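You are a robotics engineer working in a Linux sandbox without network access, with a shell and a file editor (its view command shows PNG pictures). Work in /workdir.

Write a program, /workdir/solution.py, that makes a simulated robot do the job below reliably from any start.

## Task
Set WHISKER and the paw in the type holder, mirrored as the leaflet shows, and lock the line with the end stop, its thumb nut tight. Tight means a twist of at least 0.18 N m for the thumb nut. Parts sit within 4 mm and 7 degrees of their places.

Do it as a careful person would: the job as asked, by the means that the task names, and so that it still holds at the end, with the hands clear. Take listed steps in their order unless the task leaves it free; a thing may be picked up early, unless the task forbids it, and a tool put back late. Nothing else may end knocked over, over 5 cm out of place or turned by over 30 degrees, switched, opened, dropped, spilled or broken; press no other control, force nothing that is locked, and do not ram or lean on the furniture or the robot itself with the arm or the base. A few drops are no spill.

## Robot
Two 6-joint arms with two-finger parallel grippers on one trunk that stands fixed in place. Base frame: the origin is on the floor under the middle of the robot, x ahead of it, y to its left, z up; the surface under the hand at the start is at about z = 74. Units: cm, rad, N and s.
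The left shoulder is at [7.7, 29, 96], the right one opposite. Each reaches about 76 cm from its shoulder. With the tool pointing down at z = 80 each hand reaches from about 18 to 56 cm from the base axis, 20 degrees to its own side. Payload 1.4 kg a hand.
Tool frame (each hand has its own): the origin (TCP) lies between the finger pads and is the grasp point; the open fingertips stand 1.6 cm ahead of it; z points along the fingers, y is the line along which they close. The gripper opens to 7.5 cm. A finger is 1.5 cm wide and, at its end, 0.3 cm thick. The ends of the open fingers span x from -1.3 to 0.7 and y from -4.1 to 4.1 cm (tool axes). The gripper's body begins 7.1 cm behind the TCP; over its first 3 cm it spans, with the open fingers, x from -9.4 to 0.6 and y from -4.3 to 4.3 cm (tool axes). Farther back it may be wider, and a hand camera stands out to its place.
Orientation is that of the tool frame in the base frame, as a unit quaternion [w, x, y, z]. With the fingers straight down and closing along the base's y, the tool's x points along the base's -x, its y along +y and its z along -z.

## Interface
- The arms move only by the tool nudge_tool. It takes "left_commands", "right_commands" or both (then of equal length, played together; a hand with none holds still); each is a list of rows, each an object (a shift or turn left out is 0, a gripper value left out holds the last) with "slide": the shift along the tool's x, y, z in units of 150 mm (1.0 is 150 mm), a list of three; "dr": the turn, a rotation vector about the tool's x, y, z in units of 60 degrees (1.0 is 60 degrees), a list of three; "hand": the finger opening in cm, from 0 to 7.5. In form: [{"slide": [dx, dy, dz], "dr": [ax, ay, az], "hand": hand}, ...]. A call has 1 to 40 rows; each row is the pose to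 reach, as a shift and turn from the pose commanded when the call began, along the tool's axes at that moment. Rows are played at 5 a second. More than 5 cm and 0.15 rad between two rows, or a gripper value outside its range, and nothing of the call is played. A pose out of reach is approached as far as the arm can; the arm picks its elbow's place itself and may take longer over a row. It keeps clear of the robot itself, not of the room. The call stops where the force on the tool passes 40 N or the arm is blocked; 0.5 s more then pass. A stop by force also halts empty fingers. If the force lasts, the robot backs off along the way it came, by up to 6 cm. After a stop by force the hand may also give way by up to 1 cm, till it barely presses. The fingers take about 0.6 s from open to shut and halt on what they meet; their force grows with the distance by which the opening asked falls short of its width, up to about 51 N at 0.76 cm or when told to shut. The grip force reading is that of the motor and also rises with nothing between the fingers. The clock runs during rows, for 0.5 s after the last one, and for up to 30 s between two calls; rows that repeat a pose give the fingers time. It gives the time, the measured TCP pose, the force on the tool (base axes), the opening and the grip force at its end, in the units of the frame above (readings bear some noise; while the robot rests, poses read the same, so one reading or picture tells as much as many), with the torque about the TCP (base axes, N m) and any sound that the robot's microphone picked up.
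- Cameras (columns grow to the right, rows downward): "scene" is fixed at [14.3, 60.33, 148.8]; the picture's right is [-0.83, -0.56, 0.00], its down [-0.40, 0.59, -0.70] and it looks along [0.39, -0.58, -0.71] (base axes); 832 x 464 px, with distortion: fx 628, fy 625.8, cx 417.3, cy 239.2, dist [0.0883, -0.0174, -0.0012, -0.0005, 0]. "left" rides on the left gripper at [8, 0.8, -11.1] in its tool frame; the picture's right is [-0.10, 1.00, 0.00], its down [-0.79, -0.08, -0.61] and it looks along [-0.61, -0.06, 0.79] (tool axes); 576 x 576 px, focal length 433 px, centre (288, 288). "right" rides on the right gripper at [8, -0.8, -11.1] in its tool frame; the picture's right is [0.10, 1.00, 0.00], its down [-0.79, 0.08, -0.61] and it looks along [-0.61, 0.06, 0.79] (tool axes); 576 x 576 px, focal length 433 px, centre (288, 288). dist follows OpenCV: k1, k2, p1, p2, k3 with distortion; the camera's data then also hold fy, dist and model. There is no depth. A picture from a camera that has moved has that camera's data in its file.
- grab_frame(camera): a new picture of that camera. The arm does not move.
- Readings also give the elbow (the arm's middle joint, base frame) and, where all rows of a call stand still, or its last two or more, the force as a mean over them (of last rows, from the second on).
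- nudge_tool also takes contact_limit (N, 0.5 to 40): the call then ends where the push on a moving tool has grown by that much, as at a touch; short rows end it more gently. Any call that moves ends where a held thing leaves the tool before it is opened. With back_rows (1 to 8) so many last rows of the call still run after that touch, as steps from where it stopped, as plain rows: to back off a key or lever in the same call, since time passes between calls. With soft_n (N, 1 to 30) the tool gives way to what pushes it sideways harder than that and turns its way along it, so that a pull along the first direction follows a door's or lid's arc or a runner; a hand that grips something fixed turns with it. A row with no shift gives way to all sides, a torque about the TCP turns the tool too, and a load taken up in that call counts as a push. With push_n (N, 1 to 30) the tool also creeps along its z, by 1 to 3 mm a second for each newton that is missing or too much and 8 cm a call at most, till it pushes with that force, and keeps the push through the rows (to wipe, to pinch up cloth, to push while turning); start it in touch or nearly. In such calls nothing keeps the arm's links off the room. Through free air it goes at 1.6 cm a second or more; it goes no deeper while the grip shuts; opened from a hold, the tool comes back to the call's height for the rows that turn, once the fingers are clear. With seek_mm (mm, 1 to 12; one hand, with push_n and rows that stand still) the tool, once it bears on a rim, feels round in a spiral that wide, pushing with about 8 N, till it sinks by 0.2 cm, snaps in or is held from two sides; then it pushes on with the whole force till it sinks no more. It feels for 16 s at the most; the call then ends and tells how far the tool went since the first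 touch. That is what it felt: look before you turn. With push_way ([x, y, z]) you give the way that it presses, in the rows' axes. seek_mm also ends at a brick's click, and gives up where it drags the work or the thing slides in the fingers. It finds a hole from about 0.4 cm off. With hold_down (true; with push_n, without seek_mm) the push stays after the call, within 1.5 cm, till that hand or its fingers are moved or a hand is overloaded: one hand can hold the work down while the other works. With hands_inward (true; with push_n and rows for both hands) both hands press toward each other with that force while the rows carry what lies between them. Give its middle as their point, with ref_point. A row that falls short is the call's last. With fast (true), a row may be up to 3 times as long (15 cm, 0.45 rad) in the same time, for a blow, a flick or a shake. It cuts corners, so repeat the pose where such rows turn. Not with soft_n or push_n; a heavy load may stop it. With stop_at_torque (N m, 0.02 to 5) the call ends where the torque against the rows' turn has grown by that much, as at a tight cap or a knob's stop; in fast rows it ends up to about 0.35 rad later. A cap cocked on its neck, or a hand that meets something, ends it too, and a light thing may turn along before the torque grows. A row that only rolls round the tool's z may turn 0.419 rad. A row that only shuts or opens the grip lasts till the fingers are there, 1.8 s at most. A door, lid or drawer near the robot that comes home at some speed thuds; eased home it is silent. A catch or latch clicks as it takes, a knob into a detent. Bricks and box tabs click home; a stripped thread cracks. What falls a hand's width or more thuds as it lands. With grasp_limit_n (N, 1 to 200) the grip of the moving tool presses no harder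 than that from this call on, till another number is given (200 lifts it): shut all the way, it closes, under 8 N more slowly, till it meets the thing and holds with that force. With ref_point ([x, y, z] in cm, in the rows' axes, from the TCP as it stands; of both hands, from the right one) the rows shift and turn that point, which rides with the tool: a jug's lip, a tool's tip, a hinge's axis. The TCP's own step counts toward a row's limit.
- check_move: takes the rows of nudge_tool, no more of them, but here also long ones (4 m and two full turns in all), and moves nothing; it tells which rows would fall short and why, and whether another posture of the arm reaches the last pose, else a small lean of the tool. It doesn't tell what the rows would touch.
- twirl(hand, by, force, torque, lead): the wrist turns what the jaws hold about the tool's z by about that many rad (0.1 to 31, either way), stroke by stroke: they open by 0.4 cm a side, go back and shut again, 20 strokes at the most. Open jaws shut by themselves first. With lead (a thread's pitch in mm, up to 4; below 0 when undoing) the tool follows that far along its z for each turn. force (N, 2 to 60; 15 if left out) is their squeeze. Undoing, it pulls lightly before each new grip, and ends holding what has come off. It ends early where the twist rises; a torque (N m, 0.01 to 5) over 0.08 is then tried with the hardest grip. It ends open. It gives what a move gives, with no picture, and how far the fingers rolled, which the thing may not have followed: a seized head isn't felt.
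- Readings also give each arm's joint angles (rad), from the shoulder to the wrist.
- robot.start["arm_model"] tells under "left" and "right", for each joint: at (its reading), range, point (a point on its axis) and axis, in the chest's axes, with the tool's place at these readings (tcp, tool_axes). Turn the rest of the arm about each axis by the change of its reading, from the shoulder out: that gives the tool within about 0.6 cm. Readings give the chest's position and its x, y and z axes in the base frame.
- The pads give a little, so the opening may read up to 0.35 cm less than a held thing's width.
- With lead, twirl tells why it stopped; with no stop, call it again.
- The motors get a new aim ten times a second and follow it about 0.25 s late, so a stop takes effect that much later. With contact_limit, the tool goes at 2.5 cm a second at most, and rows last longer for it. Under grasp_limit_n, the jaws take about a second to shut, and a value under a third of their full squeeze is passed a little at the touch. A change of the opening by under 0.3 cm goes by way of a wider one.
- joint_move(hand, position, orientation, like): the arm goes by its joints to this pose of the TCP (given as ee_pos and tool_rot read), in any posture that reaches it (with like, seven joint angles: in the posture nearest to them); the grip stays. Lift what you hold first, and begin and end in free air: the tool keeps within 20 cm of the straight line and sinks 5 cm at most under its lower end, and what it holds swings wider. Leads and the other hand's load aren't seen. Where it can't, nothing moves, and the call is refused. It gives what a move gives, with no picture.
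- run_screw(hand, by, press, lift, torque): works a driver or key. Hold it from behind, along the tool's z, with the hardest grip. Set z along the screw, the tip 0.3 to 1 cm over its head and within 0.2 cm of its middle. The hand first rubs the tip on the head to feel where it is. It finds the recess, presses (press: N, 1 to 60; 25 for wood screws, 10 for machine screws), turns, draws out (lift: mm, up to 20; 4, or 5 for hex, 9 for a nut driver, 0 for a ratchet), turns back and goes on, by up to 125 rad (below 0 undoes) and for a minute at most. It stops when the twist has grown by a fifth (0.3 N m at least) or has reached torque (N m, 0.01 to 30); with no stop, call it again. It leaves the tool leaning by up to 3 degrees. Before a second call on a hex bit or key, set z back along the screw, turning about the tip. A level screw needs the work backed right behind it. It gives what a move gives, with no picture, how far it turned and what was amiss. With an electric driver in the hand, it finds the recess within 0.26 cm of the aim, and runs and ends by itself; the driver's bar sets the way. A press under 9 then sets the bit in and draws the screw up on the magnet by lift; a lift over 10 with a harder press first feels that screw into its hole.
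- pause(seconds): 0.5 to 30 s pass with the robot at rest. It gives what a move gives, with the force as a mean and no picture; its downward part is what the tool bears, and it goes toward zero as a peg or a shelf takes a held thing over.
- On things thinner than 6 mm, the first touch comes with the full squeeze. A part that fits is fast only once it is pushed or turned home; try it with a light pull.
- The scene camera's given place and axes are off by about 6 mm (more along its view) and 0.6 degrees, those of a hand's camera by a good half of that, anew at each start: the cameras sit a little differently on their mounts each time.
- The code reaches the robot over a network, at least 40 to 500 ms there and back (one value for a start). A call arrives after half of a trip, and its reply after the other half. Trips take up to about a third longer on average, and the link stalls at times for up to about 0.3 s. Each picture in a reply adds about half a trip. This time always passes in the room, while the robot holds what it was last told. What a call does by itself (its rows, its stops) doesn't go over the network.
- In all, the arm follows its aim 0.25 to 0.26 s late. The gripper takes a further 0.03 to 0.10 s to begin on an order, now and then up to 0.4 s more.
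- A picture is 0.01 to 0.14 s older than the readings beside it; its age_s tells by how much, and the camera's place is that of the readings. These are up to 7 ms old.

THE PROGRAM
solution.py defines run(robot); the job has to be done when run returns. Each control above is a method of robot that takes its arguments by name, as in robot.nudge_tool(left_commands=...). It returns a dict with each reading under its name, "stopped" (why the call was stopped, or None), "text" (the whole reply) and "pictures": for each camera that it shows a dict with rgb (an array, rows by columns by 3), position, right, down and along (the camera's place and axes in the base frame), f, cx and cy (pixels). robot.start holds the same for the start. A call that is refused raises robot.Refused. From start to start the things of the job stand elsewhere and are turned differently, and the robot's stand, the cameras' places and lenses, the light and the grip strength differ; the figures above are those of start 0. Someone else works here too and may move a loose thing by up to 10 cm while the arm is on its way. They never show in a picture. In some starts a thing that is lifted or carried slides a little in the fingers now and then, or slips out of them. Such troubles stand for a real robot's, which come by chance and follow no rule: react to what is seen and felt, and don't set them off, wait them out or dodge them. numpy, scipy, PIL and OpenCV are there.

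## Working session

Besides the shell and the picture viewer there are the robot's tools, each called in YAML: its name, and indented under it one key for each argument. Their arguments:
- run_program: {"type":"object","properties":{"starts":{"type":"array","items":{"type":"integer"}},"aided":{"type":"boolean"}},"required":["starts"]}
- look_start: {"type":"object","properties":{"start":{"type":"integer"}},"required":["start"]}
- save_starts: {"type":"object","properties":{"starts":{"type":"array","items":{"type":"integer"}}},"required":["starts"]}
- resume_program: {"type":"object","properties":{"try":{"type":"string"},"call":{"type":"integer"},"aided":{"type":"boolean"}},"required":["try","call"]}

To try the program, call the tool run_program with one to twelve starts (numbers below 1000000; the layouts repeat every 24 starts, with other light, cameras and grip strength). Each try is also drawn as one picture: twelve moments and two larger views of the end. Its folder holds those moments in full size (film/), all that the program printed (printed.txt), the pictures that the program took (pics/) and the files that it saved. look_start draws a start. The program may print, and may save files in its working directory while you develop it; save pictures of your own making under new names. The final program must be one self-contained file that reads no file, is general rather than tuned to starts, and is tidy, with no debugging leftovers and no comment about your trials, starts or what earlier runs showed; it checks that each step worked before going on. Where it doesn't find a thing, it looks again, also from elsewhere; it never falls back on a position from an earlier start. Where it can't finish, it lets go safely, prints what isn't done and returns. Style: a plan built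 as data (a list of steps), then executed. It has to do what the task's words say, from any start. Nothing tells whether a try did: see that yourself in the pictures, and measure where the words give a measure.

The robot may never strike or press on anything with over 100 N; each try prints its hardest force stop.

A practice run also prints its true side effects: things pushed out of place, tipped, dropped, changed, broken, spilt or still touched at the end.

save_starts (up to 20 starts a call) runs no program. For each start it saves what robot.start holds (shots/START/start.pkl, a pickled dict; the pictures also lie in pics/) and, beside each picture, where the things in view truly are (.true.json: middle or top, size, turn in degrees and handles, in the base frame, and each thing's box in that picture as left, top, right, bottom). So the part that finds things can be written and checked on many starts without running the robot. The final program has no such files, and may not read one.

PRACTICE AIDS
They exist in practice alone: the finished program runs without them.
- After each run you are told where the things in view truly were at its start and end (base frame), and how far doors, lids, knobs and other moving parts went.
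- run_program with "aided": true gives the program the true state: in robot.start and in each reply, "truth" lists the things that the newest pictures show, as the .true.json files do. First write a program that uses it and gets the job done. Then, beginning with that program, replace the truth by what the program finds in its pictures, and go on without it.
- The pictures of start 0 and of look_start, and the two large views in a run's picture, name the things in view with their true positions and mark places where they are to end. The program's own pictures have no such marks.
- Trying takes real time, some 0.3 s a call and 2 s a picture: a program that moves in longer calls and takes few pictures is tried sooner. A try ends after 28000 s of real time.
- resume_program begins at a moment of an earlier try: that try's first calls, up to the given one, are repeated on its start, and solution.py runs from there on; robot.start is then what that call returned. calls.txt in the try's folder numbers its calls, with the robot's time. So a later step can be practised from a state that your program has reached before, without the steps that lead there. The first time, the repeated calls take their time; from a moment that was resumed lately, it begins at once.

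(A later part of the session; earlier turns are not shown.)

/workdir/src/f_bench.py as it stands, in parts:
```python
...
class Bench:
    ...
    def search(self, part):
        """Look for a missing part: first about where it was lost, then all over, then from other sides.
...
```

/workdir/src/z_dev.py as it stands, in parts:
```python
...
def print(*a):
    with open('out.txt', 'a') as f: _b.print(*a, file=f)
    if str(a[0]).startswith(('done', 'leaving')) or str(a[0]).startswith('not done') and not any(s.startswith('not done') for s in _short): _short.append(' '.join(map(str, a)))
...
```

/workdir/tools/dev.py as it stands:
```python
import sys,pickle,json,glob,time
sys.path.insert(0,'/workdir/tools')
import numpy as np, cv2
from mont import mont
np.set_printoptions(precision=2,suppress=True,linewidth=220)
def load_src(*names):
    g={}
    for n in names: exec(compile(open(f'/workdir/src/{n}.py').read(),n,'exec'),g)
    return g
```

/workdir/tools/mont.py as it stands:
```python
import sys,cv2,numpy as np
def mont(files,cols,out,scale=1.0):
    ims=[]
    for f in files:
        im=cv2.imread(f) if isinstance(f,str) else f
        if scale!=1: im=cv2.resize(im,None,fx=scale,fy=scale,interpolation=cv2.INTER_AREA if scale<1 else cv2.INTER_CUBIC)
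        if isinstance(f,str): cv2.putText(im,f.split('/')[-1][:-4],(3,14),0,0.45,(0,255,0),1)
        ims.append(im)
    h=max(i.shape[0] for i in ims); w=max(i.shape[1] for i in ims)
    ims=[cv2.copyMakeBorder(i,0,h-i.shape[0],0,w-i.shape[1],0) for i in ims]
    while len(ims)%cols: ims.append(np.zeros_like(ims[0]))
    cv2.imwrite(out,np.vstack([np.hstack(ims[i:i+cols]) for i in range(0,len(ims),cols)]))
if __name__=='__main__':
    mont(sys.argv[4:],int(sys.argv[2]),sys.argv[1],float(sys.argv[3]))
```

```bash
cd /workdir && cat src/d_arm.py src/z_dev.py
```

```text
# ---------------------------------------------------------------------------------- the arms

SHOULDER = np.array([6.0, 30.0, 96.0])
LINKS = np.array([26.4, 25.225, 7.4])
SHOULDER_OFFSET, ELBOW_BEND = 2.0, -1.811
WRIST_TO_TCP = np.array([4.4, 0.0, 16.63])
LOWEST = np.array([-2.58, -1.535, 0.45, -1.535, 0.035, -2.059])
HIGHEST = np.array([1.2, 2.059, 3.054, 1.535, 3.106, 2.059])
DROOP = np.array([0.0, -0.005, -0.003, 0.0, 0.0, 0.0])
STIFFNESS = np.array([80.0, 80.0, 80.0, 10.0, 10.0, 7.3])
MIRROR = np.diag([1.0, -1.0, 1.0, 1.0])
OPEN, TIP = 7.5, 1.55

# One finger in the tool's axes, with its pad at y = 0: the outline that the camera sees, and its bulk.
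FINGER_LINE = np.array([(-3.83, 0, -3.0), (-1.49, 0, 0.54), (-0.48, 0, TIP), (0.6, 0, TIP), (0.6, 0.26, TIP),
                        (0.62, 0.73, -1.17), (0.65, 1.88, -4.0)])
FINGER_BULK = [np.vstack([FINGER_LINE[1:6], (-0.48, 0.26, TIP), (-2.62, 0, -1.17), (-2.62, 0.73, -1.17)]),
               np.vstack([box((-2.62, 0.62), (0, 0.73), (-1.17,)), box((-5.8, 0.7), (0, 2.8), (-6.0,))])]
FINGER_POINTS = Shape(FINGER_BULK, spacing=0.4).points
BODY_POINTS = np.vstack([Shape([box((-9.4, 0.6), (-4.5, 4.5), (-12, -7))], spacing=2).points,
                         *[ring(np.sqrt(2.4 ** 2 - z ** 2), z - 12, 8.7, 8) for z in (-2.3, -1.3, 0, 1.3, 2.3)]])


def both_fingers(points, opening):
    return [(points + [0, opening / 2, 0]) * [1, side, 1] for side in (1, -1)]


def link_angles(q):
    return np.cumsum(q[1:4]) + [-np.pi / 2, ELBOW_BEND, -np.pi / 2]


def tremble(q):
    """How far the commands have to swing from row to row to just keep each joint from sticking."""
    return np.array([0.017, 0.009 + 0.001 * LINKS @ np.cos(link_angles(q)), -0.028, 0.025, 0.028, 0.027])


def forward(hand, q):
    """The tool's pose at these six joint angles."""
    a = link_angles(q)
    wrist = shift(SHOULDER_OFFSET + LINKS @ np.cos(a), 0, -LINKS @ np.sin(a))
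    pose = (shift(*SHOULDER) @ turn(z=-q[0]) @ wrist @ turn(y=a[2] - np.pi / 2) @ turn(x=q[4] - np.pi / 2)
            @ pointing(q[5], 0) @ shift(*WRIST_TO_TCP))
    return pose if hand == "left" else MIRROR @ pose @ MIRROR


def backward(hand, pose):
    """The joint angles for this pose of the tool, or None if it is too far."""
    if hand == "right":
        pose = MIRROR @ pose @ MIRROR
    wrist = carry(pose, -WRIST_TO_TCP) - SHOULDER
    q0 = -np.arctan2(wrist[1], wrist[0])
    r = (turn(z=q0) @ pose)[:3, :3] * [-1, 1, -1]
    pitch, roll, spin = np.arctan2(r[0, 2], r[2, 2]), -np.arcsin(r[1, 2]), np.arctan2(r[1, 0], r[1, 1])
    u = np.hypot(*wrist[:2]) - SHOULDER_OFFSET + LINKS[2] * np.sin(pitch)
    v = -wrist[2] - LINKS[2] * np.cos(pitch)
    cosine = (u * u + v * v - LINKS[0] ** 2 - LINKS[1] ** 2) / (2 * LINKS[0] * LINKS[1])
    if abs(cosine) > 1:
        return None
    bend = np.arccos(cosine)
    q1 = np.arctan2(v, u) - np.arctan2(LINKS[1] * np.sin(bend), LINKS[0] + LINKS[1] * cosine) + np.pi / 2
    q2 = bend - ELBOW_BEND - np.pi / 2
    return np.array([q0, q1, q2, pitch + np.pi - q1 - q2, roll + np.pi / 2, spin])


def read_pose(reading, hand):
    w, x, y, z = reading[hand + "_tool_rot"]
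    return shift(*reading[hand + "_ee_pos"]) @ turn(*Rotation.from_quat([x, y, z, w]).as_rotvec())


class Setback(Exception):
    """A step didn't work as meant; it may be tried again."""


class Calibration:
    """A Kalman filter over how each arm is off its readings (joint offsets, sag and the seat of the
    tool) and where the holder lies, which serves as the landmark."""
    ARM_DOUBT = np.r_[np.array([1, 2.5, 2, 2, 1.5, 2]) * DEG, np.full(3, DEG), np.full(3, 0.2), np.full(3, 0.5 * DEG)]

    def __init__(self):
        self.state = np.zeros(33)
        self.cov = np.diag(np.r_[self.ARM_DOUBT, self.ARM_DOUBT, 10, 10, 1] ** 2)
        for hand in HANDS:
            q = backward("left", shift(40, 18, 84) @ pointing(0, 0))
            self.update(lambda state: (self.tool(hand, q, state) - forward(hand, q))[:3, 3], 0.6 ** 2 * np.eye(3))

    def tool(self, hand, q, state=None):
        """Where the tool truly is at these readings."""
        flaws = (self.state if state is None else state)[15 * HANDS.index(hand):][:15]
        load = np.cumsum((np.cos(link_angles(q)) * [0.8, 0.55, 0.12])[::-1])[::-1]
        return forward(hand, q + flaws[:6] + np.r_[0, load * flaws[6:9], 0, 0]) @ from_vector(flaws[9:])

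    @property
    def holder(self):
        return flat(*self.state[30:])

    def loosen_holder(self, cm, rad, pose=None):
        self.cov[30:, 30:] += np.diag([cm, cm, rad]) ** 2
        if pose is not None:
            self.state[30:] = *pose[:2, 3], yaw_of(pose)

    def update(self, residual, noise):
        """Move the state so that this function of it comes near zero, unless that is too unlikely."""
        state = self.state
        for _ in range(2):
            now = residual(state)
            slope = np.array([residual(state + 1e-4 * step) - now for step in np.eye(len(state))]).T / 1e-4
            surprise = now + slope @ (self.state - state)
            weight = np.linalg.inv(slope @ self.cov @ slope.T + noise)
            gain = self.cov @ slope.T @ weight
            state = self.state - gain @ surprise
        if surprise @ weight @ surprise > 28:
            return False
        self.state, self.cov = state, self.cov - gain @ slope @ self.cov
        return True

    def see_holder(self, view, fit):
        """Learn from a sight of the holder. If it doesn't agree with the last, the holder was moved."""
        seen = inverse(view.pose) @ fit.pose @ shift(*HOLDER.middle)

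        def residual(state):
            middle = flat(*state[30:]) @ shift(*HOLDER.middle)
            return to_vector(inverse(middle) @ self.tool(view.arm.hand, view.joints, state) @ view.arm.eye @ seen)

        far = 0.009 * np.linalg.norm(seen[:3, 3])
        noise = fit.cov + np.diag([far] * 3 + [0.5 * DEG] * 3) ** 2
        if self.update(residual, noise):
            return True
        before = self.state.copy(), self.cov.copy()
        self.loosen_holder(10, 1, fit.pose)
        if self.update(residual, noise):
            return True
        self.state, self.cov = before
        return False


class Arm:
    """One arm with its hand and camera. Poses are true ones, as far as the calibration knows."""

    def __init__(self, robot, hand, calibration):
        self.robot, self.hand, self.calibration = robot, hand, calibration
        self.side = 1 if hand == "left" else -1
        self.shoulder = SHOULDER * [1, self.side, 1]
        self.take(robot.start)
        self.aim = self.joints
        self.droop = DROOP
        self.mount = inverse(read_pose(robot.start, hand)) @ View.given_pose(robot.start["pictures"][hand])
        self.eye = self.mount

    def take(self, reading):
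        self.reading = reading
        self.joints = backward(self.hand, read_pose(reading, self.hand))
        self.opening = reading[self.hand + "_grip_width"]

    @property
    def pose(self):
        return self.calibration.tool(self.hand, self.joints)

    def bearing(self, point):
        return np.arctan2(*(point - self.shoulder)[1::-1])

    def solve(self, pose, margin=0.08):
        """The readings at which the tool has this pose, or None if the arm can't take it."""
        nominal = pose
        for _ in range(3):
            q = backward(self.hand, nominal)
            if q is None:
                return None
            nominal = nominal @ inverse(self.calibration.tool(self.hand, q)) @ pose
        return q if np.all((q > LOWEST + margin) & (q < HIGHEST - margin)) else None

    def play(self, path, opening=None, fast=False, **options):
        """Command these joint angles one after the other. False if the arm was stopped."""
        rows = []
        for q in path:
            last = rows[-1] if rows else self.aim
            step = to_vector(inverse(forward(self.hand, last)) @ forward(self.hand, q))
            count = int(max(np.linalg.norm(step[:3]) / 4.5, np.linalg.norm(step[3:]) / 0.135) / (1 + 2 * fast)) + 1
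            rows += list(np.linspace(last, q, count + 1)[1:])
        for first in range(0, len(rows), 40):
            back, commands = inverse(forward(self.hand, self.aim)), []
            for q in rows[first:first + 40]:
                step = to_vector(back @ forward(self.hand, q))
                commands.append({"slide": list(step[:3] / 15), "dr": list(step[3:] / (60 * DEG))})
                if opening is not None:
                    commands[-1]["hand"] = float(np.clip(opening, 0, OPEN))
            self.take(self.robot.nudge_tool(**{self.hand + "_commands": commands}, fast=fast, **options))
            self.aim = q
            if self.reading["stopped"]:
                self.aim = self.joints
                return False
            if "out of reach" in self.reading["text"]:
                self.aim = self.joints
                raise Setback(f"the {self.hand} arm fell short of a pose")
        return True

    def line(self, q):
        """Steps at an easy pace from the last command to these readings."""
        reach = np.linalg.norm((forward(self.hand, q) - forward(self.hand, self.aim))[:3, 3])
        count = int(max(reach / 2.5, np.abs(q - self.aim).max() / 0.1)) + 1
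        return np.linspace(self.aim, q + self.droop, count + 1)[1:]

    def move(self, pose, opening=None):
        """A short plain move. Friction leaves the tool up to a centimetre behind."""
        return self.play(self.line(self.reach(pose)), opening)

    def ease(self, pose, opening=None, pace=0.4, free=True):
        """A short exact move. pace: cm a row. In free air the arm's droop is learnt, too."""
        q = self.reach(pose)
        count = int(np.linalg.norm((pose - self.pose)[:3, 3]) / pace) + 1
        if not self.glide(np.linspace(self.aim - self.droop, q, count + 1)[1:], opening, 1.6 if free else 1.35):
            raise Setback(f"the {self.hand} arm was stopped")
        if free:
            self.droop = np.clip(self.droop + 0.2 * (q - self.joints), DROOP - 0.01, DROOP + 0.01)

    def above(self, height):
        """The pose so much higher; where that is out of reach, as little nearer to the robot as it takes."""
        poses = [shift(-back, 0, height) @ self.pose for back in (0, 0.25, 0.5, 1, 2, 4)]
        return next((pose for pose in poses if self.solve(pose, 0.02) is not None), self.pose)

    def glide(self, path, opening=None, vigour=1.35):
        """Follow these readings with trembling commands: the joints don't stick, and the arm gives way
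        like a spring of about 3 N a cm. False if the arm was stopped."""
        strength = vigour * np.r_[np.ones(len(path) + 5), 0.8, 0.55, 0]
        path = np.vstack([path, np.tile(path[-1], (8, 1))])
        swing = strength * (-1) ** np.arange(len(path))[::-1]
        return self.play([q + self.droop + k * tremble(q) for q, k in zip(path, swing)], opening, fast=True)

    def pressing(self, q, force):
        """The command under which the tool, held at these readings, presses down with this force."""
        levers = [(forward(self.hand, q + 1e-4 * step) - forward(self.hand, q))[2, 3] / 1e-2 for step in np.eye(6)]
        return q - force * np.array(levers) / STIFFNESS

    def relax(self):
        """Stop pressing and twisting."""
        self.play([self.joints + self.droop] * 2)

    def anchor(self):
        """In free air: make the robot's commanded pose the present one, whatever it was."""
        here, hand = self.reading, self.hand
        try:
            self.take(self.robot.joint_move(hand=hand, position=here[hand + "_ee_pos"], orientation=here[hand + "_tool_rot"],
                                            like=here[hand + "_joint angles"]))
        except self.robot.Refused:
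            return
        self.aim = backward(hand, read_pose(self.reading if self.reading["stopped"] else here, hand))

    def reach(self, pose):
        q = self.solve(pose, 0.02)
        if q is None:
            raise Setback(f"the {self.hand} arm can't reach a pose")
        return q

    def grip(self, opening, force=200):
        return self.play([self.aim], opening, grasp_limit_n=force)

    def loosen(self, by):
        """Open the fingers by so much. If they meet something, they draw back so as not to wedge in it."""
        before = self.opening
        self.grip(before + by)
        if self.opening < min(before + by, OPEN) - 0.35:
            self.grip((before + self.opening) / 2)

    def look(self):
        picture = self.robot.grab_frame(camera=self.hand)["pictures"][self.hand]
        view = View(picture)
        view.arm, view.joints = self, backward(self.hand, view.pose @ inverse(self.mount))
        view.pose = self.eye
        for bulk in FINGER_BULK:
            for finger in both_fingers(bulk, self.opening):
                view.cover(finger, 14 if self.eye is self.mount else 3)
        view.cover(box((-9.4, 0.7), (-8, 8), (-9, -6.1)), 8)
        self.aim_view(view)
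        return view

    def aim_view(self, view):
        view.pose = self.calibration.tool(self.hand, view.joints) @ self.eye

    def find_fingers(self, views):
        """Learn how the camera sits from where the open fingers show in its pictures."""
        fingers, offsets = Shape([], both_fingers(FINGER_LINE, self.opening)), []
        for view in views:
            bare = copy.copy(view)
            bare.pose, bare.free = self.mount, np.ones_like(view.free)
            fit = bare.fit(fingers, np.eye(4), [0.3, 0.3, 0.3, 1e-4, 1e-4, 1e-4], reach=26)
            offsets.append(bare.fit(fingers, fit.pose, [0.1, 0.1, 0.2, 1e-4, 1e-4, 1e-4], reach=4).pose[:3, 3])
        self.eye = shift(*-np.median(offsets, axis=0)) @ self.mount


import pickle as _pickle, traceback as _tb
class _Rec:
    def __init__(s, robot):
        s._r = robot; s.start = robot.start; s.Refused = robot.Refused; s.log = [('start', {}, s._slim(robot.start))]
    @staticmethod
    def _slim(r):
        r = dict(r)
        if 'pictures' in r: r['pictures'] = {c: {k: v for k, v in p.items() if k != 'rgb'} for c, p in r['pictures'].items()}
        return r
    def __getattr__(s, name):
        def f(**kw):
            try: r = getattr(s._r, name)(**kw)
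            except s.Refused as e:
                s.log.append((name, kw, {'refused': str(e)})); raise
            s.log.append((name, kw, s._slim(r)))
            if r.get('stopped') or 'out of reach' in r.get('text', ''):
                print('   !!', len(s.log) - 1, r.get('stopped'), [x for x in r['text'].split('\n') if not x.startswith(('left_', 'right_', 'chest', 't:'))])
            return r
        return f
def TRUE(part, off):
    try: log = _rec.log
    except NameError: return ''
    T = {}
    for _, _, r in log[-3:]:
        for t in r.get('truth') or []: T[t['name']] = t
    n = part.name if part.glyph is None else f'brass {part.name.lower()} type'
    if n not in T or 'type holder' not in T: return ''
    h, t = T['type holder'], T[n]
    p = carry(inverse(flat(*h['centre'][:2], h['yaw'] * DEG) @ part.place), t['centre']) - [0, 0, (RELIEF if part.glyph is not None else part.size[2]) / 2]
    return f'| err {off[:3] - p}'
class _P(_pickle.Pickler):
    def persistent_id(s, o):
        if o is _rec: return 'robot'
        if o is HOLDER: return 'HOLDER'
        if isinstance(o, type) and globals().get(o.__name__) is o: return o.__name__
        if isinstance(o, dict) and 'rgb' in o: return 'none'
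class _U(_pickle.Unpickler):
    def persistent_load(s, k): return _rec if k == 'robot' else None if k == 'none' else globals()[k]
_snaps = {}
def SNAP(job, label=''):
    import io
    try: n = len(_rec.log) - 1 + (RESUME[1] if RESUME else 0)
    except NameError: return
    b = io.BytesIO(); _P(b).dump(job); _snaps[n] = b.getvalue(); print('@%d' % n, label, 't=%.0f' % max(l[2].get('t', 0) for l in _rec.log[-5:]))
def LOAD():
    import io
    return _U(io.BytesIO(_pickle.load(open('/workdir/runs/%s/snaps.pkl' % RESUME[0], 'rb'))[RESUME[1]])).load()
def TRUTH(*names):
    T = {}
    for _, _, r in _rec.log[-3:]:
        for t in r.get('truth') or []: T[t['name']] = t
    return {n: (T[n]['centre'], T[n].get('yaw')) for n in names if n in T}
RESUME = globals().get('RESUME')
if RESUME: Job.__init__ = lambda self, robot: self.__dict__.update(LOAD().__dict__)
import builtins as _b, time as _time
_short = []
def print(*a):
    with open('out.txt', 'a') as f: _b.print(*a, file=f)
    if str(a[0]).startswith(('done', 'leaving')) or str(a[0]).startswith('not done') and not any(s.startswith('not done') for s in _short): _short.append(' '.join(map(str, a)))
class _Bug(BaseException): pass
def TROUBLE(t):
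    print('SETBACK'); _short.append('%d %s' % (len(_rec.log) - 1 + (RESUME[1] if RESUME else 0), t))
    if not isinstance(t, Setback): raise _Bug()
_fits = {}
_fit0, _look0 = View.fit, Arm.look
def _look(s):
    v = _look0(s); v.call = len(_rec.log) - 1; return v
def _fit(s, shape, pose, *a, **k):
    f = _fit0(s, shape, pose, *a, **k); C = inverse(s.pose)
    name = _names.get(len(shape.points), 'holder' if len(shape.planes) > 4 else '?')
    if hasattr(s, 'call'): _fits[s.call, name] = dict(call=s.call, name=name, cam=s.pose.copy(), guess=C @ pose, seen=C @ f.pose, support=f.support, shown=f.shown, cov=f.cov, eye=s.arm.eye, opening=s.arm.opening, hand=s.arm.hand)
    return f
_names = {len(p.shape.points): n for n, p in make_parts().items()}
View.fit, Arm.look = _fit, _look
_run = run
def run(robot):
    global _rec
    _rec = _Rec(robot)
    np.set_printoptions(precision=2, suppress=True, linewidth=200)
    try: _run(_rec)
    except (Exception, _Bug): print(_tb.format_exc()); _short.append(_tb.format_exc()[-1200:])
    finally: _b.print('; '.join(_short)); _pickle.dump(list(_fits.values()), open('fits.pkl', 'wb')); _pickle.dump(_rec.log, open('log.pkl', 'wb')); _pickle.dump(_snaps, open('snaps.pkl', 'wb'))
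```

```bash
cd /workdir && sed -n 286,315p src/f_bench.py; cat src/g_plan.py src/i_tow.py
```

```text
    def search(self, part):
        """Look for a missing part: first about where it was lost, then all over, then from other sides.
        One that was lost may have fallen over."""
        if part.pose is not None:
            return
        near = carry(self.holder, HOLDER.middle) if part.lost is None else part.lost
        rounds = [[(point, 28, swing)] for swing in (0, 0.9) for point in self.lookouts(near)]
        if part.lost is not None:
            rounds.insert(0, [(near + [x, 0, 0], 33, 0) for x in (-5, 7)])
            if self.from_holder(near) < 3:
                self.search_holder(part)
        studied = []
        for count, looks in enumerate(rounds):
            strays = []
            for point, distance, swing in looks:
                arm = self.nearest_arm(point)
                view = part.pose is None and self.gaze(arm, point, distance, arm.bearing(point) + swing * arm.side)
                if view:
                    strays += self.strays(view, part, self.take_stock([view]))
            for spot in sorted(strays, key=lambda spot: np.linalg.norm(spot - near) + 3 * self.off_mat(spot)):
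                likely = np.linalg.norm(spot - near) + 3 * self.off_mat(spot) < 22 + 2 * count
                if part.pose is None and part.lost is not None and likely and all(
                        np.linalg.norm(spot - other) > 2 for other in studied):
                    studied.append(spot)
                    self.study(part, spot)
        if part.pose is None:
            self.search_holder(part)
        if part.pose is None:
            raise Setback(f"the {part.name} wasn't found")


# ---------------------------------------------------------------------------------- choosing moves

LEAD = 1.0
EASY_REACH, TRAIL = 48.0, 16.3


@dataclass(eq=False)
class Grasp:
    """A way to hold a part: the tool's pose in the part's frame, the width between the fingers, how far
    they are askew, whether the part can be set in the holder like that, how awkward it is, and the poses
    in which the part can be put down with it."""
    arm: Arm
    part: Part
    pose: np.ndarray
    width: float
    skew: float
    final: bool
    cost: float
    rests: tuple = (np.eye(4),)

    @cached_property
    def kind(self):
        return self.part.name, self.arm.hand, *self.pose[:3, [0, 2]].round(2).ravel()

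    def hovering(self, pose):
        """The tool's pose when the part is raised from this pose to where it is carried."""
        return shift(z=TABLE + HOVER - self.part.floor(pose)) @ pose @ self.pose


def finger_span(pose, top):
    """How far along x a pad in this pose reaches at the least and the most below that height."""
    points = carry(pose, FINGER_POINTS[np.abs(FINGER_POINTS[:, 1]) < 1e-6])
    xs = points[points[:, 2] < top, 0]
    return xs.min(), xs.max()


def pinch(tilt, tips):
    """The tool's pose with its fingertips at this height and the ends of its pads about the z axis."""
    pose = pointing(0, tilt)
    pose = shift(z=tips - carry(pose, FINGER_LINE)[:, 2].min()) @ pose
    return shift(-np.mean(finger_span(pose, tips + 0.65))) @ pose


def grasps(arms, part):
    """The grasps from above. On a type that is to be set, the pads stay behind its leading side. To reach
    far, the hand tilts steeply and comes askew, so that the part turns as the fingers shut."""
    tips = {"end stop": 0.75, "thumb nut": 0.6}.get(part.name, 1.15)
    skews = (0, -15, 15, -30, 30) if part.alike else (0,)
    ways = [(tilt, 0) for tilt in (0, 15, 30, -15)] + list(itertools.product((42, 50), skews))
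    for quarter, (tilt, skew) in itertools.product(range(4 if part.alike else 1), ways):
        length, width = part.size[1::-1] if quarter % 2 else part.size[:2]
        final = quarter % 2 == 0 and (tilt <= 30 if part.alike else tilt == 0)
        pose = pinch(tilt * DEG, tips)
        if part.glyph is not None and final:
            low, high = finger_span(pose, RELIEF)
            pose = shift(min(0, length / 2 - 0.12 - high) if quarter == 0 else max(0, 0.12 - length / 2 - low)) @ pose
        if abs(carry(pose, FINGER_LINE[2:4])[:, 0].mean()) < length / 2 - 0.05:
            back = max(length / 2 - 1.3, 0) * (tilt == 50)
            pose = turn(z=quarter * np.pi / 2) @ shift(-back) @ turn(z=skew * DEG) @ pose
            span = width * np.cos(skew * DEG) + length * np.sin(abs(skew) * DEG)
            cost = (tilt / 20) ** 2 + 0.3 * (tilt < 0) + abs(skew) / 8
            for arm in arms:
                yield Grasp(arm, part, pose, span, skew * DEG, final, cost)


def fallen_grasps(arms, part, pose):
    """The grasps from above on a part that has fallen and lies like this. With the two steepest ones,
    the hand can tilt over by a right angle and put it down on the next side."""
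    def deep(extent):
        return max(extent / 2 - 0.4, 0.45)

    for side in CUBE:
        if side[2] @ pose[2] < 0.45 or part.alike == 0 and side[1, 2]:
            continue
        length, width, height = np.abs(side[:3, :3]) @ np.ptp(part.shape.corners, axis=0)
        rest = part.resting(side)
        ways = [(pinch(tilt * DEG, tips), 0, tilt / 20 + (tips > deep(height)), (rest,))
                for tilt in (0, 20) for tips in (deep(height), height - 0.6)]
        ways += [(turn(z=skew * DEG) @ pinch(45 * DEG, deep(height)), skew * DEG, 4 + abs(skew) / 8, (rest,))
                 for skew in ((0, -15, 15, -30, 30) if part.alike else (0,))]
        for tilt in (49 * DEG, -41 * DEG):
            tool, sign = pinch(tilt, deep(height)), np.sign(tilt)
            ahead = length / 2 - deep(length) - (sign * carry(tool, FINGER_LINE)[:, 0]).max()
            ways.append((shift(sign * ahead) @ tool, 0, 4, (rest, part.resting(turn(y=sign * np.pi / 2) @ side))))
        for (tool, skew, cost, rests), arm in itertools.product(ways, arms):
            span = width * np.cos(skew) + length * np.sin(abs(skew))
            yield Grasp(arm, part, inverse(rest) @ tool, span, skew, False, cost, rests)


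def aliases(part, pose):
    """The poses that are the same as this one for a part of that symmetry."""
    count = part.alike or 12
    return [pose @ turn(z=2 * np.pi * k / count) for k in range(count)]


def stretch(q):
    """How awkward a posture is: with a straight elbow the arm is hard to steer."""
    tight = np.maximum(0.35 - np.minimum(q - LOWEST, HIGHEST - q), 0).sum()
    return 3 * tight + 0.15 * abs(q[5]) + (max(1.05 - q[2], 0) / 0.2) ** 2


def spot_of(pose):
    """Where a pose is on the bench, as a complex number."""
    return complex(*pose[:2, 3])


class Planner:
    """Finds out how a part gets into the holder: at once, or by way of a spot where it is gripped anew;
    and how the holder gets to where the arms reach it well."""

    def __init__(self, bench):
        self.bench = bench
        self.rng = np.random.default_rng(0)
        self.mishaps = collections.Counter()

    def effort(self, grasp, pose, things, spare):
        """How awkward the grasp is on a part in this pose, with the fingers opened by spare; inf if it won't do."""
        tool = pose @ grasp.pose
        high = grasp.arm.solve(grasp.hovering(pose), 0.09) if tool[2, 2] < -0.55 else None
        if high is None or grasp.arm.solve(tool, 0.09) is None:
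            return np.inf
        room = self.bench.room(tool, grasp.width + spare, things)
        if room < 0.15:
            return np.inf
        cramped = 3 * max(0.8 - room, 0) + 2 * self.bench.overhang(tool)
        return grasp.cost + stretch(high) + cramped + 0.6 * self.mishaps[grasp.kind] ** 2

    def takes(self, part, ways, pose):
        """The grasps that work on the part when it stands loose in this pose, as (effort, grasp, alias)."""
        holder = self.bench.holder
        if self.bench.aloft(part, pose):
            holder = shift(z=-0.6) @ holder  # the fingertips may touch the rails
        else:
            pose = shift(z=TABLE - part.floor(pose)) @ pose
        things = [*self.bench.loose(part), (self.bench.landmark, holder)]
        options = [(self.effort(grasp, alias, things, 1.2), grasp, alias)
                   for grasp in ways for alias in aliases(part, pose)]
        return sorted((option for option in options if option[0] < np.inf), key=lambda option: option[0])

    def sets(self, part, ways, holder, things):
        """The grasps with which the part can be set in the holder, as (effort, grasp, place)."""
        places = [part.place] if part.alike else aliases(part, part.place)
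        options = [(grasp.cost + max(self.effort(grasp, holder @ shift(-back) @ place, things, 1.0)
                                     for back in (-1.0, LEAD)), grasp, place)
                   for grasp in ways if grasp.final for place in places]
        return sorted((option for option in options if option[0] < np.inf), key=lambda option: option[0])

    def free_spots(self, part, course):
        """Poses in which the part could be put down on the mat, clear of all else, in random order."""
        things = self.bench.loose(part) + [(HOLDER, pose) for pose in course[::-3] + course[:1]]
        for _ in range(1500):
            x, y = self.rng.uniform(self.bench.mat[::2] + 2, self.bench.mat[1::2] - 2)
            if all(shape.distance(carry(inverse(place), [(x, y, TABLE + 0.5)])) > 2.6 + part.size[0] / 2
                   for shape, place in things):
                yield flat(x, y, self.rng.uniform(-np.pi, np.pi))

    def route(self, part, course=None):
        """The part's next move, as (grasp, pose to take it in, where to put it, whether that is its place).
        With the holder's course given, it is a move out of its way."""
        bench, best, route = self.bench, np.inf, None
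        ways = list(grasps(bench.arms, part))
        takes = self.takes(part, ways, part.pose)
        sets = self.sets(part, ways, course[-1], []) if course else self.sets(part, ways, bench.holder, bench.loose(part))
        if not takes or not sets:
            raise Setback(f"no arm can bring the {part.name} to its place")
        for (first, grasp, alias), (last, same, place) in itertools.product(takes, () if course else sets):
            if grasp is same and first + last < best:
                best, route = first + last, (grasp, alias, place, True)
        firsts = {grasp: (effort, alias) for effort, grasp, alias in takes[:8][::-1]}
        lasts = {grasp: effort for effort, grasp, _ in sets[::-1] if effort < sets[0][0] + 2}
        least = takes[0][0] + sets[0][0] + 4
        for count, spot in enumerate(self.free_spots(part, course or [bench.holder])):
            if best < least + 0.5 + 0.04 * count:
                break
            onward = [effort + lasts[grasp] for effort, grasp, _ in self.takes(part, lasts, spot)]
            for effort, grasp, alias in self.takes(part, firsts, spot) if onward else ():
                total = firsts[grasp][0] + effort + min(onward) + 4 + 0.02 * apart(spot, part.pose)
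                if total < best:
                    best, route = total, (grasp, firsts[grasp][1], alias, False)
        if route is None:
            raise Setback(f"there is no room to grip the {part.name} anew")
        print('route',part.name,'%.1f'%best,'n',count,route[0].arm.hand,'tilt %.0f'%(np.arccos(-route[0].pose[2,2])/DEG),'skew %.0f'%(route[0].skew/DEG),'q %.0f'%(np.arctan2(route[0].pose[0,1],route[0].pose[1,1])/DEG),part.pose[:2,3],route[3] or route[2][:2,3]) #D
        return route

    def righting(self, part):
        """A fallen part's next move, like that of route: upright, else onto its side, else to where that can be done."""
        bench, best, route = self.bench, np.inf, None

        def onward(pose):
            if lean_of(pose) < 0.1:
                return min([6] + [option[0] for option in self.takes(part, finals, pose)])
            ways = [grasp for grasp in fallen_grasps(bench.arms, part, pose) if lean_of(grasp.rests[-1]) < lean_of(pose) - 1]
            return min([np.inf] + [option[0] for option in self.takes(part, ways, pose)])

        finals = [grasp for grasp in grasps(bench.arms, part) if grasp.final]
        things = [*bench.loose(part), (bench.landmark, bench.holder)]
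        takes = self.takes(part, list(fallen_grasps(bench.arms, part, part.pose)), part.pose)
        for quarters in range(3):
            options = [(*take, rest) for take in takes for rest in take[1].rests if round(lean_of(rest) / (90 * DEG)) == quarters]
            for count, spot in enumerate(self.free_spots(part, [bench.holder]) if options else ()):
                if count > 500 or best < options[0][0] + 5 + 0.05 * count:
                    break
                for first, grasp, alias, rest in options[:4]:
                    total = first + self.effort(grasp, spot @ rest, things, 1.2) + 0.02 * apart(spot, part.pose)
                    total += onward(spot @ rest) if total < best else 0
                    if total < best:
                        best, route = total, (grasp, alias, spot @ rest, False)
            if route is not None:
                print('righting',part.name,'%.1f'%best,'n',count,route[0].arm.hand,'lean %.0f -> %.0f'%(lean_of(part.pose)/DEG,lean_of(route[2])/DEG),'tilt %.0f'%(np.arccos(-(route[1]@route[0].pose)[2,2])/DEG),'skew %.0f'%(route[0].skew/DEG),part.pose[:2,3],route[2][:2,3]) #D
                return route
        raise Setback(f"no arm can stand the {part.name} up")

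    def resting_spot(self, part, grasp):
        """A handy pose in which to put down a part that is held like this."""
        options = [option for spot in itertools.islice(self.free_spots(part, [self.bench.holder]), 80)
                   for option in self.takes(part, [grasp], spot @ grasp.rests[0])[:1]]
        if not options:
            raise Setback(f"there is no room to put the {part.name} down")
        return min(options, key=lambda option: option[0] + 0.05 * apart(option[2], grasp.arm.pose))[2]

    def strain(self, stud, axis):
        """By how many cm the empty places lie beyond easy reach, with the holder's stud there and its x that way."""
        worst = 0
        for part in self.bench.missing:
            place, least = stud + (part.place[0, 3] - STUD_X) * axis, np.inf
            for arm, sign in itertools.product(self.bench.arms, (1, -1)):
                span = place - complex(*arm.shoulder[:2])
                heading = sign * axis if part.alike else span / abs(span)
                wrist = span + WRIST_TO_TCP[0] * heading
                least = np.minimum(least, np.where(np.abs(np.angle(heading / wrist)) < 1.75, np.abs(wrist), np.inf))
            worst = np.maximum(worst, least - EASY_REACH)
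        return worst

    def course(self):
        """If the holder lies too far: the arm that is to tow it by its stud, its poses on the way and the
        parts that stand there. It trails behind like a cart."""
        bench, rng = self.bench, np.random.default_rng(0)
        start, axes = spot_of(bench.holder @ shift(STUD_X)), [np.full(6000, np.exp(1j * yaw_of(bench.holder)))]
        strain = self.strain(start, axes[0][0])
        if strain < 2.5:
            return None
        end, bend = rng.normal(size=(2, 6000, 2)) @ [1, 1j] * rng.uniform(3, 16, 6000)
        t = np.linspace(0, 1, 25)[:, None]
        studs = start + t * end + t * (1 - t) * bend
        for step in np.diff(studs, axis=0):
            axes.append(axes[-1] * np.exp(-1j * (step / axes[-1]).imag / TRAIL))
        axes = np.array(axes)
        middles = studs - STUD_X * axes
        blocked = {}
        for part in bench.missing:
            if part.pose is not None:
                local = (spot_of(part.pose) - middles) / axes
                gap = np.maximum(np.abs(local.real) - 9.7, np.abs(local.imag) - 3.4)
                blocked[part] = gap.min(0) < np.minimum(2.0 + part.size[0] / 2, gap[0] - 0.3)
        corners = middles + axes * np.array([9.7 + 3.4j, 9.7 - 3.4j, -9.7 + 3.4j, -9.7 - 3.4j])[:, None, None]
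        x0, x1, y0, y1 = bench.mat
        off_mat = np.max([x0 - corners.real, corners.real - x1, y0 - corners.imag, corners.imag - y1], axis=(0, 1))
        spans = np.array([np.abs(studs - complex(*arm.shoulder[:2])).max(0) for arm in bench.arms])
        left = self.strain(studs[-1], axes[-1])
        cost = (0.12 * np.abs(np.diff(studs, axis=0)).sum(0) + 2.2 * sum(blocked.values()) + 3 * left
                + 10 * np.maximum(off_mat.max(0) - np.maximum(off_mat[0], 1), 0) + 2 * np.maximum(spans.min(0) - 61, 0))
        k = cost.argmin()
        if left[k] > strain - 1.5:
            return None
        poses = [flat(middle.real, middle.imag, np.angle(axis)) for middle, axis in zip(middles[:, k], axes[:, k])]
        print('course strain %.1f -> %.1f cost %.1f'%(strain,left[k],cost[k]),np.round(studs[[0,12,-1],k],1),'yaw %.0f %.0f'%(yaw_of(poses[0])/DEG,yaw_of(poses[-1])/DEG),'span %.0f'%spans[:,k].min(),[p.name for p in blocked if blocked[p][k]]) #D
        return bench.arms[spans[:, k].argmin()], poses, [part for part in blocked if blocked[part][k]]


# ---------------------------------------------------------------------------------- towing the holder

def tow(bench, arm, course):
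    """Pinch the holder's stud and draw it through these poses."""
    studs = np.array([carry(pose, [STUD_X, 0, 0]) for pose in course])
    way = np.r_[0, np.cumsum(np.linalg.norm(np.diff(studs, axis=0), axis=1))]
    studs = np.array([np.interp(np.linspace(0, way[-1], int(way[-1] / 0.7) + 2), way, c) for c in studs.T]).T

    def tool(stud, tilt):
        return flat(*stud[:2], arm.bearing(stud), stud[2]) @ pinch(tilt * DEG, 3.0)

    def effort(tilt):
        postures = [arm.solve(tool(stud, tilt)) for stud in [studs[0] + [0, 0, 4], *studs[::3], studs[-1] + [0, 0, 6]]]
        return np.inf if any(q is None for q in postures) else (tilt / 25) ** 2 + max(map(stretch, postures))

    tilt = min((0, 15, 25, 35, 42), key=effort)
    bench.travel(arm, shift(z=4) @ tool(studs[0], tilt), OPEN)
    for height in (1.6, 0):
        holder = bench.spot_holder(arm.look())
        if holder is None or apart(holder.pose, course[0]) > 1.5:
            raise Setback("the holder isn't where it was")
        studs += carry(holder.pose, [STUD_X, 0, 0]) - studs[0]
        arm.ease(shift(z=height) @ tool(studs[0], tilt), 3.0, pace=0.8)
    arm.grip(0, 12)
    print('  tow tilt',tilt,'opening',arm.opening,(arm.pose-tool(studs[0],tilt))[:3,3]) #D
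    if abs(arm.opening - 0.55) > 0.3:
        raise Setback("the fingers missed the holder's stud")
    bench.calibration.loosen_holder(5, 0.5, course[-1])
    if not arm.glide([arm.reach(tool(stud, tilt)) for stud in studs[1:]]):
        raise Setback("the holder's stud slipped from the fingers")
    aim = studs[-1]
    for _ in range(2):
        aim = aim + np.clip(tool(studs[-1], tilt)[:3, 3] - arm.pose[:3, 3], -1.5, 1.5) * [1, 1, 0]
        arm.glide([arm.reach(tool(aim, tilt))])
    print('  towed',arm.opening,(arm.pose-tool(studs[-1],tilt))[:3,3]) #D
    arm.ease(arm.pose, free=False)
    arm.loosen(0.5)
    arm.ease(arm.above(2))
    arm.move(arm.above(3))
    arm.grip(OPEN)
    bench.find_holder()
    print('  holder off plan',to_vector(inverse(course[-1])@bench.holder)[[0,1,5]]) #D
```

```bash
cd /workdir && ls runs | tail -12; grep -n -B0 -A0 "" runs/041_start72/out.txt | sed -n '/@459/,$p' | cut -c1-200 | head -70
```

```text
040_start62
040_start63
040_start64
040_start65
041_start64
041_start66
041_start67
041_start68
041_start69
041_start70
041_start71
041_start72
216:@459 fetch thumb nut t=938
217:route thumb nut 0.0 n 0 left tilt 0 skew 0 q 0 [32.15  8.99] True
218:  near thumb nut 0.83 1.00 [-0.38  0.24 -0.02] 0.0 z 73.98
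219:  near thumb nut 0.88 1.00 [ 0.08 -0.06  0.  ] 0.0 z 73.99
220:  down [0.16 0.1  0.11] q2 1.88
221:  down [0.1  0.05 0.01] q2 1.87
222:   hold 0.91 0.63 [ 0.14 -0.04 -0.11] 0.3
223:   hold 0.91 0.63 [ 0.04 -0.01 -0.06] 0.3 | holder 0.67 3.8 [0. 0. 0.] | at [-0.48  0.33  4.29] [ 0.6  0.1 -0.9] 
224:   hold 0.88 0.62 [-0.05 -0.01  0.04] 0.5 | holder 0.72 2.7 [0.27 0.12 0.12] | at [-0.28  0.12  2.78] [-0.3  0.3  0.2] 
225:   hold 0.89 0.62 [-0.11  0.01  0.11] 1.1 | holder 0.75 2.8 [ 0.05 -0.02 -0.01] | at [ 0.01 -0.32  2.11] [-0.7  0.7  0.1] 
226:   hold 0.87 0.62 [-0.09  0.01  0.1 ] 0.9 | holder 0.79 2.9 [-0.4   0.01 -0.03] | at [ 0.41 -0.23  1.98] [-0.6 -0.5 -0.3] 
227:   hold 0.90 0.62 [-0.07  0.    0.07] 0.7 | holder 0.76 2.8 [-0.13 -0.01 -0.01] | at [ 0.08 -0.18  1.94] [-0.5 -0.2 -0.1] 
228:   hold 0.94 0.62 [-0.06  0.    0.07] 0.6 | holder 0.69 4.4 [ 0.04 -0.37  0.57] | at [-0.06  0.18  0.85] [ 2.4 -0.4 -0.1] 
229:   hold 0.89 0.62 [-0.05  0.    0.05] 0.5 | holder 0.67 4.2 [ 0.09 -0.07  0.02] | at [-0.17  0.36  0.88] [ 1.2 -0.3 -0.1] 
230:  SET thumb nut 0.33 0.62 [-0.95  0.15 -0.05] [ 0.1  -0.15 -0.  ] 
231:put the thumb nut on the stud: the thumb nut doesn't show where it was let go
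232:SETBACK
233:@490 put the thumb nut on the stud t=996
234:@496 fetch thumb nut t=1003
235:  on holder thumb nut 0.44 [3.36 0.14 1.17 0.01 0.   1.66]
236:   fallen [('0.25', 90), ('0.23', 90), ('0.22', 90), ('0.22', 90), ('0.22', 90)]
237:   fallen [('0.27', 85), ('0.27', 86), ('0.26', 98), ('0.25', 85), ('0.25', 85)]
238:  study thumb nut [50.95 27.7  74.  ] 3 0.25 ('lean 90', array([50.9 , 27.11, 76.24]))
239:   fallen [('0.22', 90), ('0.21', 90), ('0.17', 90), ('0.16', 90), ('0.16', 90)]
240:   fallen [('0.26', 90), ('0.26', 105), ('0.25', 104), ('0.24', 78), ('0.23', 77)]
241:  study thumb nut [53.8  26.05 74.  ] 3 0.26 ('lean 90', array([53.55, 26.44, 75.07]))
242:   fallen [('0.12', 90), ('0.12', 90), ('0.12', 90), ('0.12', 90), ('0.08', 90)]
243:   fallen [('0.22', 119), ('0.22', 119), ('0.22', 119), ('0.22', 119), ('0.16', 61)]
244:  study thumb nut [27.55  9.55 74.  ] 3 0.22 ('lean 119', array([27.47, 10.68, 75.01]))
245:   fallen [('0.18', 90), ('0.18', 90), ('0.17', 0), ('0.17', 90), ('0.17', 90)]
246:   fallen [('0.17', 166), ('0.17', 166), ('0.17', 166), ('0.17', 166), ('0.12', 0)]
247:  study thumb nut [58.6  38.95 74.  ] 3 0.18 ('lean 90', array([58.3 , 39.32, 74.91]))
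248:   fallen [('0.20', 90), ('0.20', 90), ('0.19', 90), ('0.19', 90), ('0.18', 90)]
249:   fallen [('0.25', 48), ('0.25', 48), ('0.25', 48), ('0.25', 48), ('0.19', 128)]
250:  study thumb nut [50.95 30.1  74.  ] 3 0.25 ('lean 48', array([50.17, 30.3 , 75.33]))
251:  on holder thumb nut 0.46 [ 3.49  0.15  1.17  0.01 -0.    1.66]
252:put the thumb nut on the stud: the thumb nut wasn't found
253:SETBACK
254:@574 put the thumb nut on the stud t=1311
255:@580 fetch thumb nut t=1319
256:  on holder thumb nut 0.46 [3.29 0.14 1.17 0.01 0.   1.66]
257:   fallen [('0.25', 90), ('0.25', 90), ('0.24', 90), ('0.22', 90), ('0.21', 90)]
258:   fallen [('0.31', 94), ('0.28', 86), ('0.26', 86), ('0.26', 86), ('0.23', 90)]
259:  study thumb nut [50.95 27.7  74.  ] 3 0.31 ('lean 94', array([50.8 , 27.07, 76.49]))
260:   fallen [('0.22', 90), ('0.18', 90), ('0.18', 90), ('0.18', 90), ('0.18', 90)]
261:   fallen [('0.30', 105), ('0.30', 105), ('0.29', 79), ('0.28', 79), ('0.28', 105)]
262:  study thumb nut [53.95 26.05 74.  ] 3 0.30 ('lean 105', array([53.7 , 26.75, 75.14]))
263:   fallen [('0.18', 90), ('0.18', 90), ('0.17', 90), ('0.17', 0), ('0.16', 0)]
264:   fallen [('0.19', 90), ('0.18', 77), ('0.18', 77), ('0.18', 77), ('0.16', 170)]
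265:  study thumb nut [58.75 38.65 74.  ] 3 0.18 ('lean 90', array([58.35, 39.19, 74.93]))
266:   fallen [('0.19', 90), ('0.19', 90), ('0.18', 90), ('0.18', 90), ('0.18', 90)]
267:   fallen [('0.24', 48), ('0.24', 48), ('0.24', 48), ('0.23', 48), ('0.18', 128)]
268:  study thumb nut [50.95 30.1  74.  ] 3 0.24 ('lean 48', array([50.13, 30.42, 75.4 ]))
269:  on holder thumb nut 0.56 [ 3.47  0.15  1.16  0.01 -0.01  1.66]
270:put the thumb nut on the stud: the thumb nut wasn't found
271:SETBACK
272:@652 put the thumb nut on the stud t=1582
273:@658 fetch thumb nut t=1590
274:  on holder thumb nut 0.43 [-2.75  0.11  1.18  0.01 -0.    1.66]
275:   fallen [('0.25', 90), ('0.23', 90), ('0.23', 90), ('0.22', 90), ('0.21', 90)]
276:   fallen [('0.30', 87), ('0.25', 87), ('0.25', 87), ('0.24', 87), ('0.24', 88)]
277:  study thumb nut [50.95 27.7  74.  ] 3 0.30 ('lean 87', array([50.95, 27.14, 76.38]))
278:   fallen [('0.18', 90), ('0.18', 90), ('0.18', 90), ('0.18', 90), ('0.17', 90)]
279:   fallen [('0.34', 83), ('0.34', 83), ('0.34', 83), ('0.33', 83), ('0.25', 105)]
280:  study thumb nut [53.95 26.05 74.  ] 3 0.34 ('lean 83', array([52.51, 26.43, 74.96]))
281:   fallen [('0.17', 90), ('0.17', 90), ('0.17', 90), ('0.17', 90), ('0.16', 90)]
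282:   fallen [('0.16', 167), ('0.09', 90), ('0.09', 90), ('0.09', 90), ('0.09', 167)]
283:  study thumb nut [58.75 38.65 74.  ] 3 0.17 ('lean 90', array([58.32, 39.29, 74.89]))
284:   fallen [('0.18', 90), ('0.18', 90), ('0.18', 90), ('0.18', 90), ('0.17', 90)]
285:   fallen [('0.23', 48), ('0.22', 48), ('0.22', 48), ('0.18', 48), ('0.18', 128)]
```

```bash
cd /workdir && cat > /tmp/j.py <<'E'
import re,glob,numpy as np
rows=[]
for f in sorted(glob.glob('runs/0[34]*/out.txt')):
    prev=None
    for i,l in enumerate(open(f)):
        m=re.search(r'holder ([\d.]+) ([-\d.]+) \[(.*?)\] \| at \[(.*?)\]',l)
        if m:
            d=np.array(m[3].split(),float); at=np.array(m[4].split(),float)
            if d.any(): rows.append((f,i+1,float(m[1]),float(m[2]),*d,at[2]))
z=np.array([r[6] for r in rows]); at=np.array([r[7] for r in rows])
print(len(z)); 
for lo,hi in ((2.4,9),(1.2,2.4),(-1,1.2)):
    k=(at>=lo)&(at<hi); print(lo,hi,k.sum(),np.percentile(z[k],[0,0.5,2,10,50,90,98,99.5,100]).round(2))
for r in rows:
    if abs(r[6])>0.3: print(r)
E
python3 /tmp/j.py; cat tools/replay.py; cat tools/one.py
```

```text
1458
2.4 9 343 [-0.26 -0.17 -0.16 -0.1   0.01  0.12  0.19  0.21  0.34]
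1.2 2.4 456 [-0.21 -0.11 -0.1  -0.06  0.01  0.06  0.11  0.15  0.18]
-1 1.2 659 [-0.2  -0.12 -0.08 -0.04  0.    0.07  0.13  0.19  0.57]
('runs/039_start57/out.txt', 37, 0.58, 3.8, np.float64(0.16), np.float64(-0.12), np.float64(0.34), np.float64(2.7))
('runs/041_start72/out.txt', 228, 0.69, 4.4, np.float64(0.04), np.float64(-0.37), np.float64(0.57), np.float64(0.85))
from dev import *
import os
class Diverged(BaseException): pass
class Replay:
    class Refused(Exception): pass
    def __init__(s,run):
        s.dir=run if os.path.isdir(run) else sorted(glob.glob(f'/workdir/runs/*{run}'))[-1]
        s.log=pickle.load(open(s.dir+'/log.pkl','rb')); s.i=0
        F=sorted((f for f in glob.glob(s.dir+'/pics/*.png') if not os.path.basename(f).startswith('000')),key=lambda f:int(os.path.basename(f).split('_')[0]))
        s.files=dict(zip([i for i,l in enumerate(s.log) if l[0]=='grab_frame'],F)); s.start=s.reply(0)
    def reply(s,i):
        r=dict(s.log[i][2])
        if r.get('pictures'):
            r['pictures']={c:dict(p,rgb=cv2.imread(s.files[i] if i else f'{s.dir}/pics/000_{c}.png')[:,:,::-1].copy()) for c,p in r['pictures'].items()}
        return r
    def truth(s,i=None):
        T={}
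        for _,_,r in s.log[:(s.i if i is None else i)+1]:
            for t in r.get('truth') or []: T[short(t['name'])]=t
        return T
    def __getattr__(s,name):
        def f(**kw):
            s.i+=1
            if s.i>=len(s.log) or s.log[s.i][0]!=name: raise Diverged(f'call {s.i} {name}')
            r=s.reply(s.i)
            if 'refused' in r: raise s.Refused(r['refused'])
            return r
        return f
def short(n):
    if n.startswith('brass') and n.endswith(' type'): n=n.split()[1]; return n if n=='paw' else n.upper()
    return n
def load_all(extra=()):
    g={'__name__':'sol'}
    import types; m=types.ModuleType('sol'); sys.modules['sol']=m; g=m.__dict__
    for f in sorted(glob.glob('/workdir/src/[a-y]_*.py'))+list(extra): exec(compile(open(f).read(),f,'exec'),g)
    return g
def draw(v,items,k=1):
    im=np.clip(v.rgb[:,:,::-1]*(0.7+0.3*v.free[:,:,None]),0,255).astype(np.uint8); im=cv2.resize(im,None,fx=k,fy=k,interpolation=cv2.INTER_CUBIC)
    for shape,pose,*col in items:
        C=np.linalg.inv(pose)@v.pose; i=shape.seen_from(C[:3,3]); P=shape.points[i]@pose[:3,:3].T+pose[:3,3]
        for u,w in (v.pixels(P)+0.5)*k-0.5:
            if 0<=u<im.shape[1]-1 and 0<=w<im.shape[0]-1: im[int(round(w)):int(round(w))+2,int(round(u)):int(round(u))+2]=col[0] if col else (0,255,0)
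    return im
# one.py run name call[,call..] : the raw picture and the last fit of that part, cropped round it
import sys; sys.path.insert(0,'/workdir/tools')
from replay import *
from mont import mont
g=load_all(); P=g['make_parts'](); S={n:p.shape for n,p in P.items()}; S['holder']=g['HOLDER']
R=Replay(sys.argv[1]); rec=pickle.load(open(R.dir+'/fits.pkl','rb')); name=sys.argv[2]; ims=[]; h=int(sys.argv[4]) if len(sys.argv)>4 else 90; k=2
for c in map(int,sys.argv[3].split(',')):
    while c not in R.files: c+=1
    pic=list(R.reply(c)['pictures'].values())[0]; v=g['View'](pic,np.eye(4))
    r=[r for r in rec if r['call']==c and r['name']==name][-1]
    x,y=np.clip(v.pixels(g['carry'](r['seen'],S[name].middle)),h,576-h).astype(int)
    for L in ([],[(S[name],r['seen'],(255,0,255))]):
        im=draw(v,L,k)[(y-h)*k:(y+h)*k,(x-h)*k:(x+h)*k].copy(); cv2.putText(im,'%d %.2f'%(c,r['support']),(3,14),0,0.45,(0,255,255),1); ims.append(im)
mont(ims,min(len(ims),max(1,1800//ims[0].shape[1])//2*2),'/workdir/view/a.png')
```

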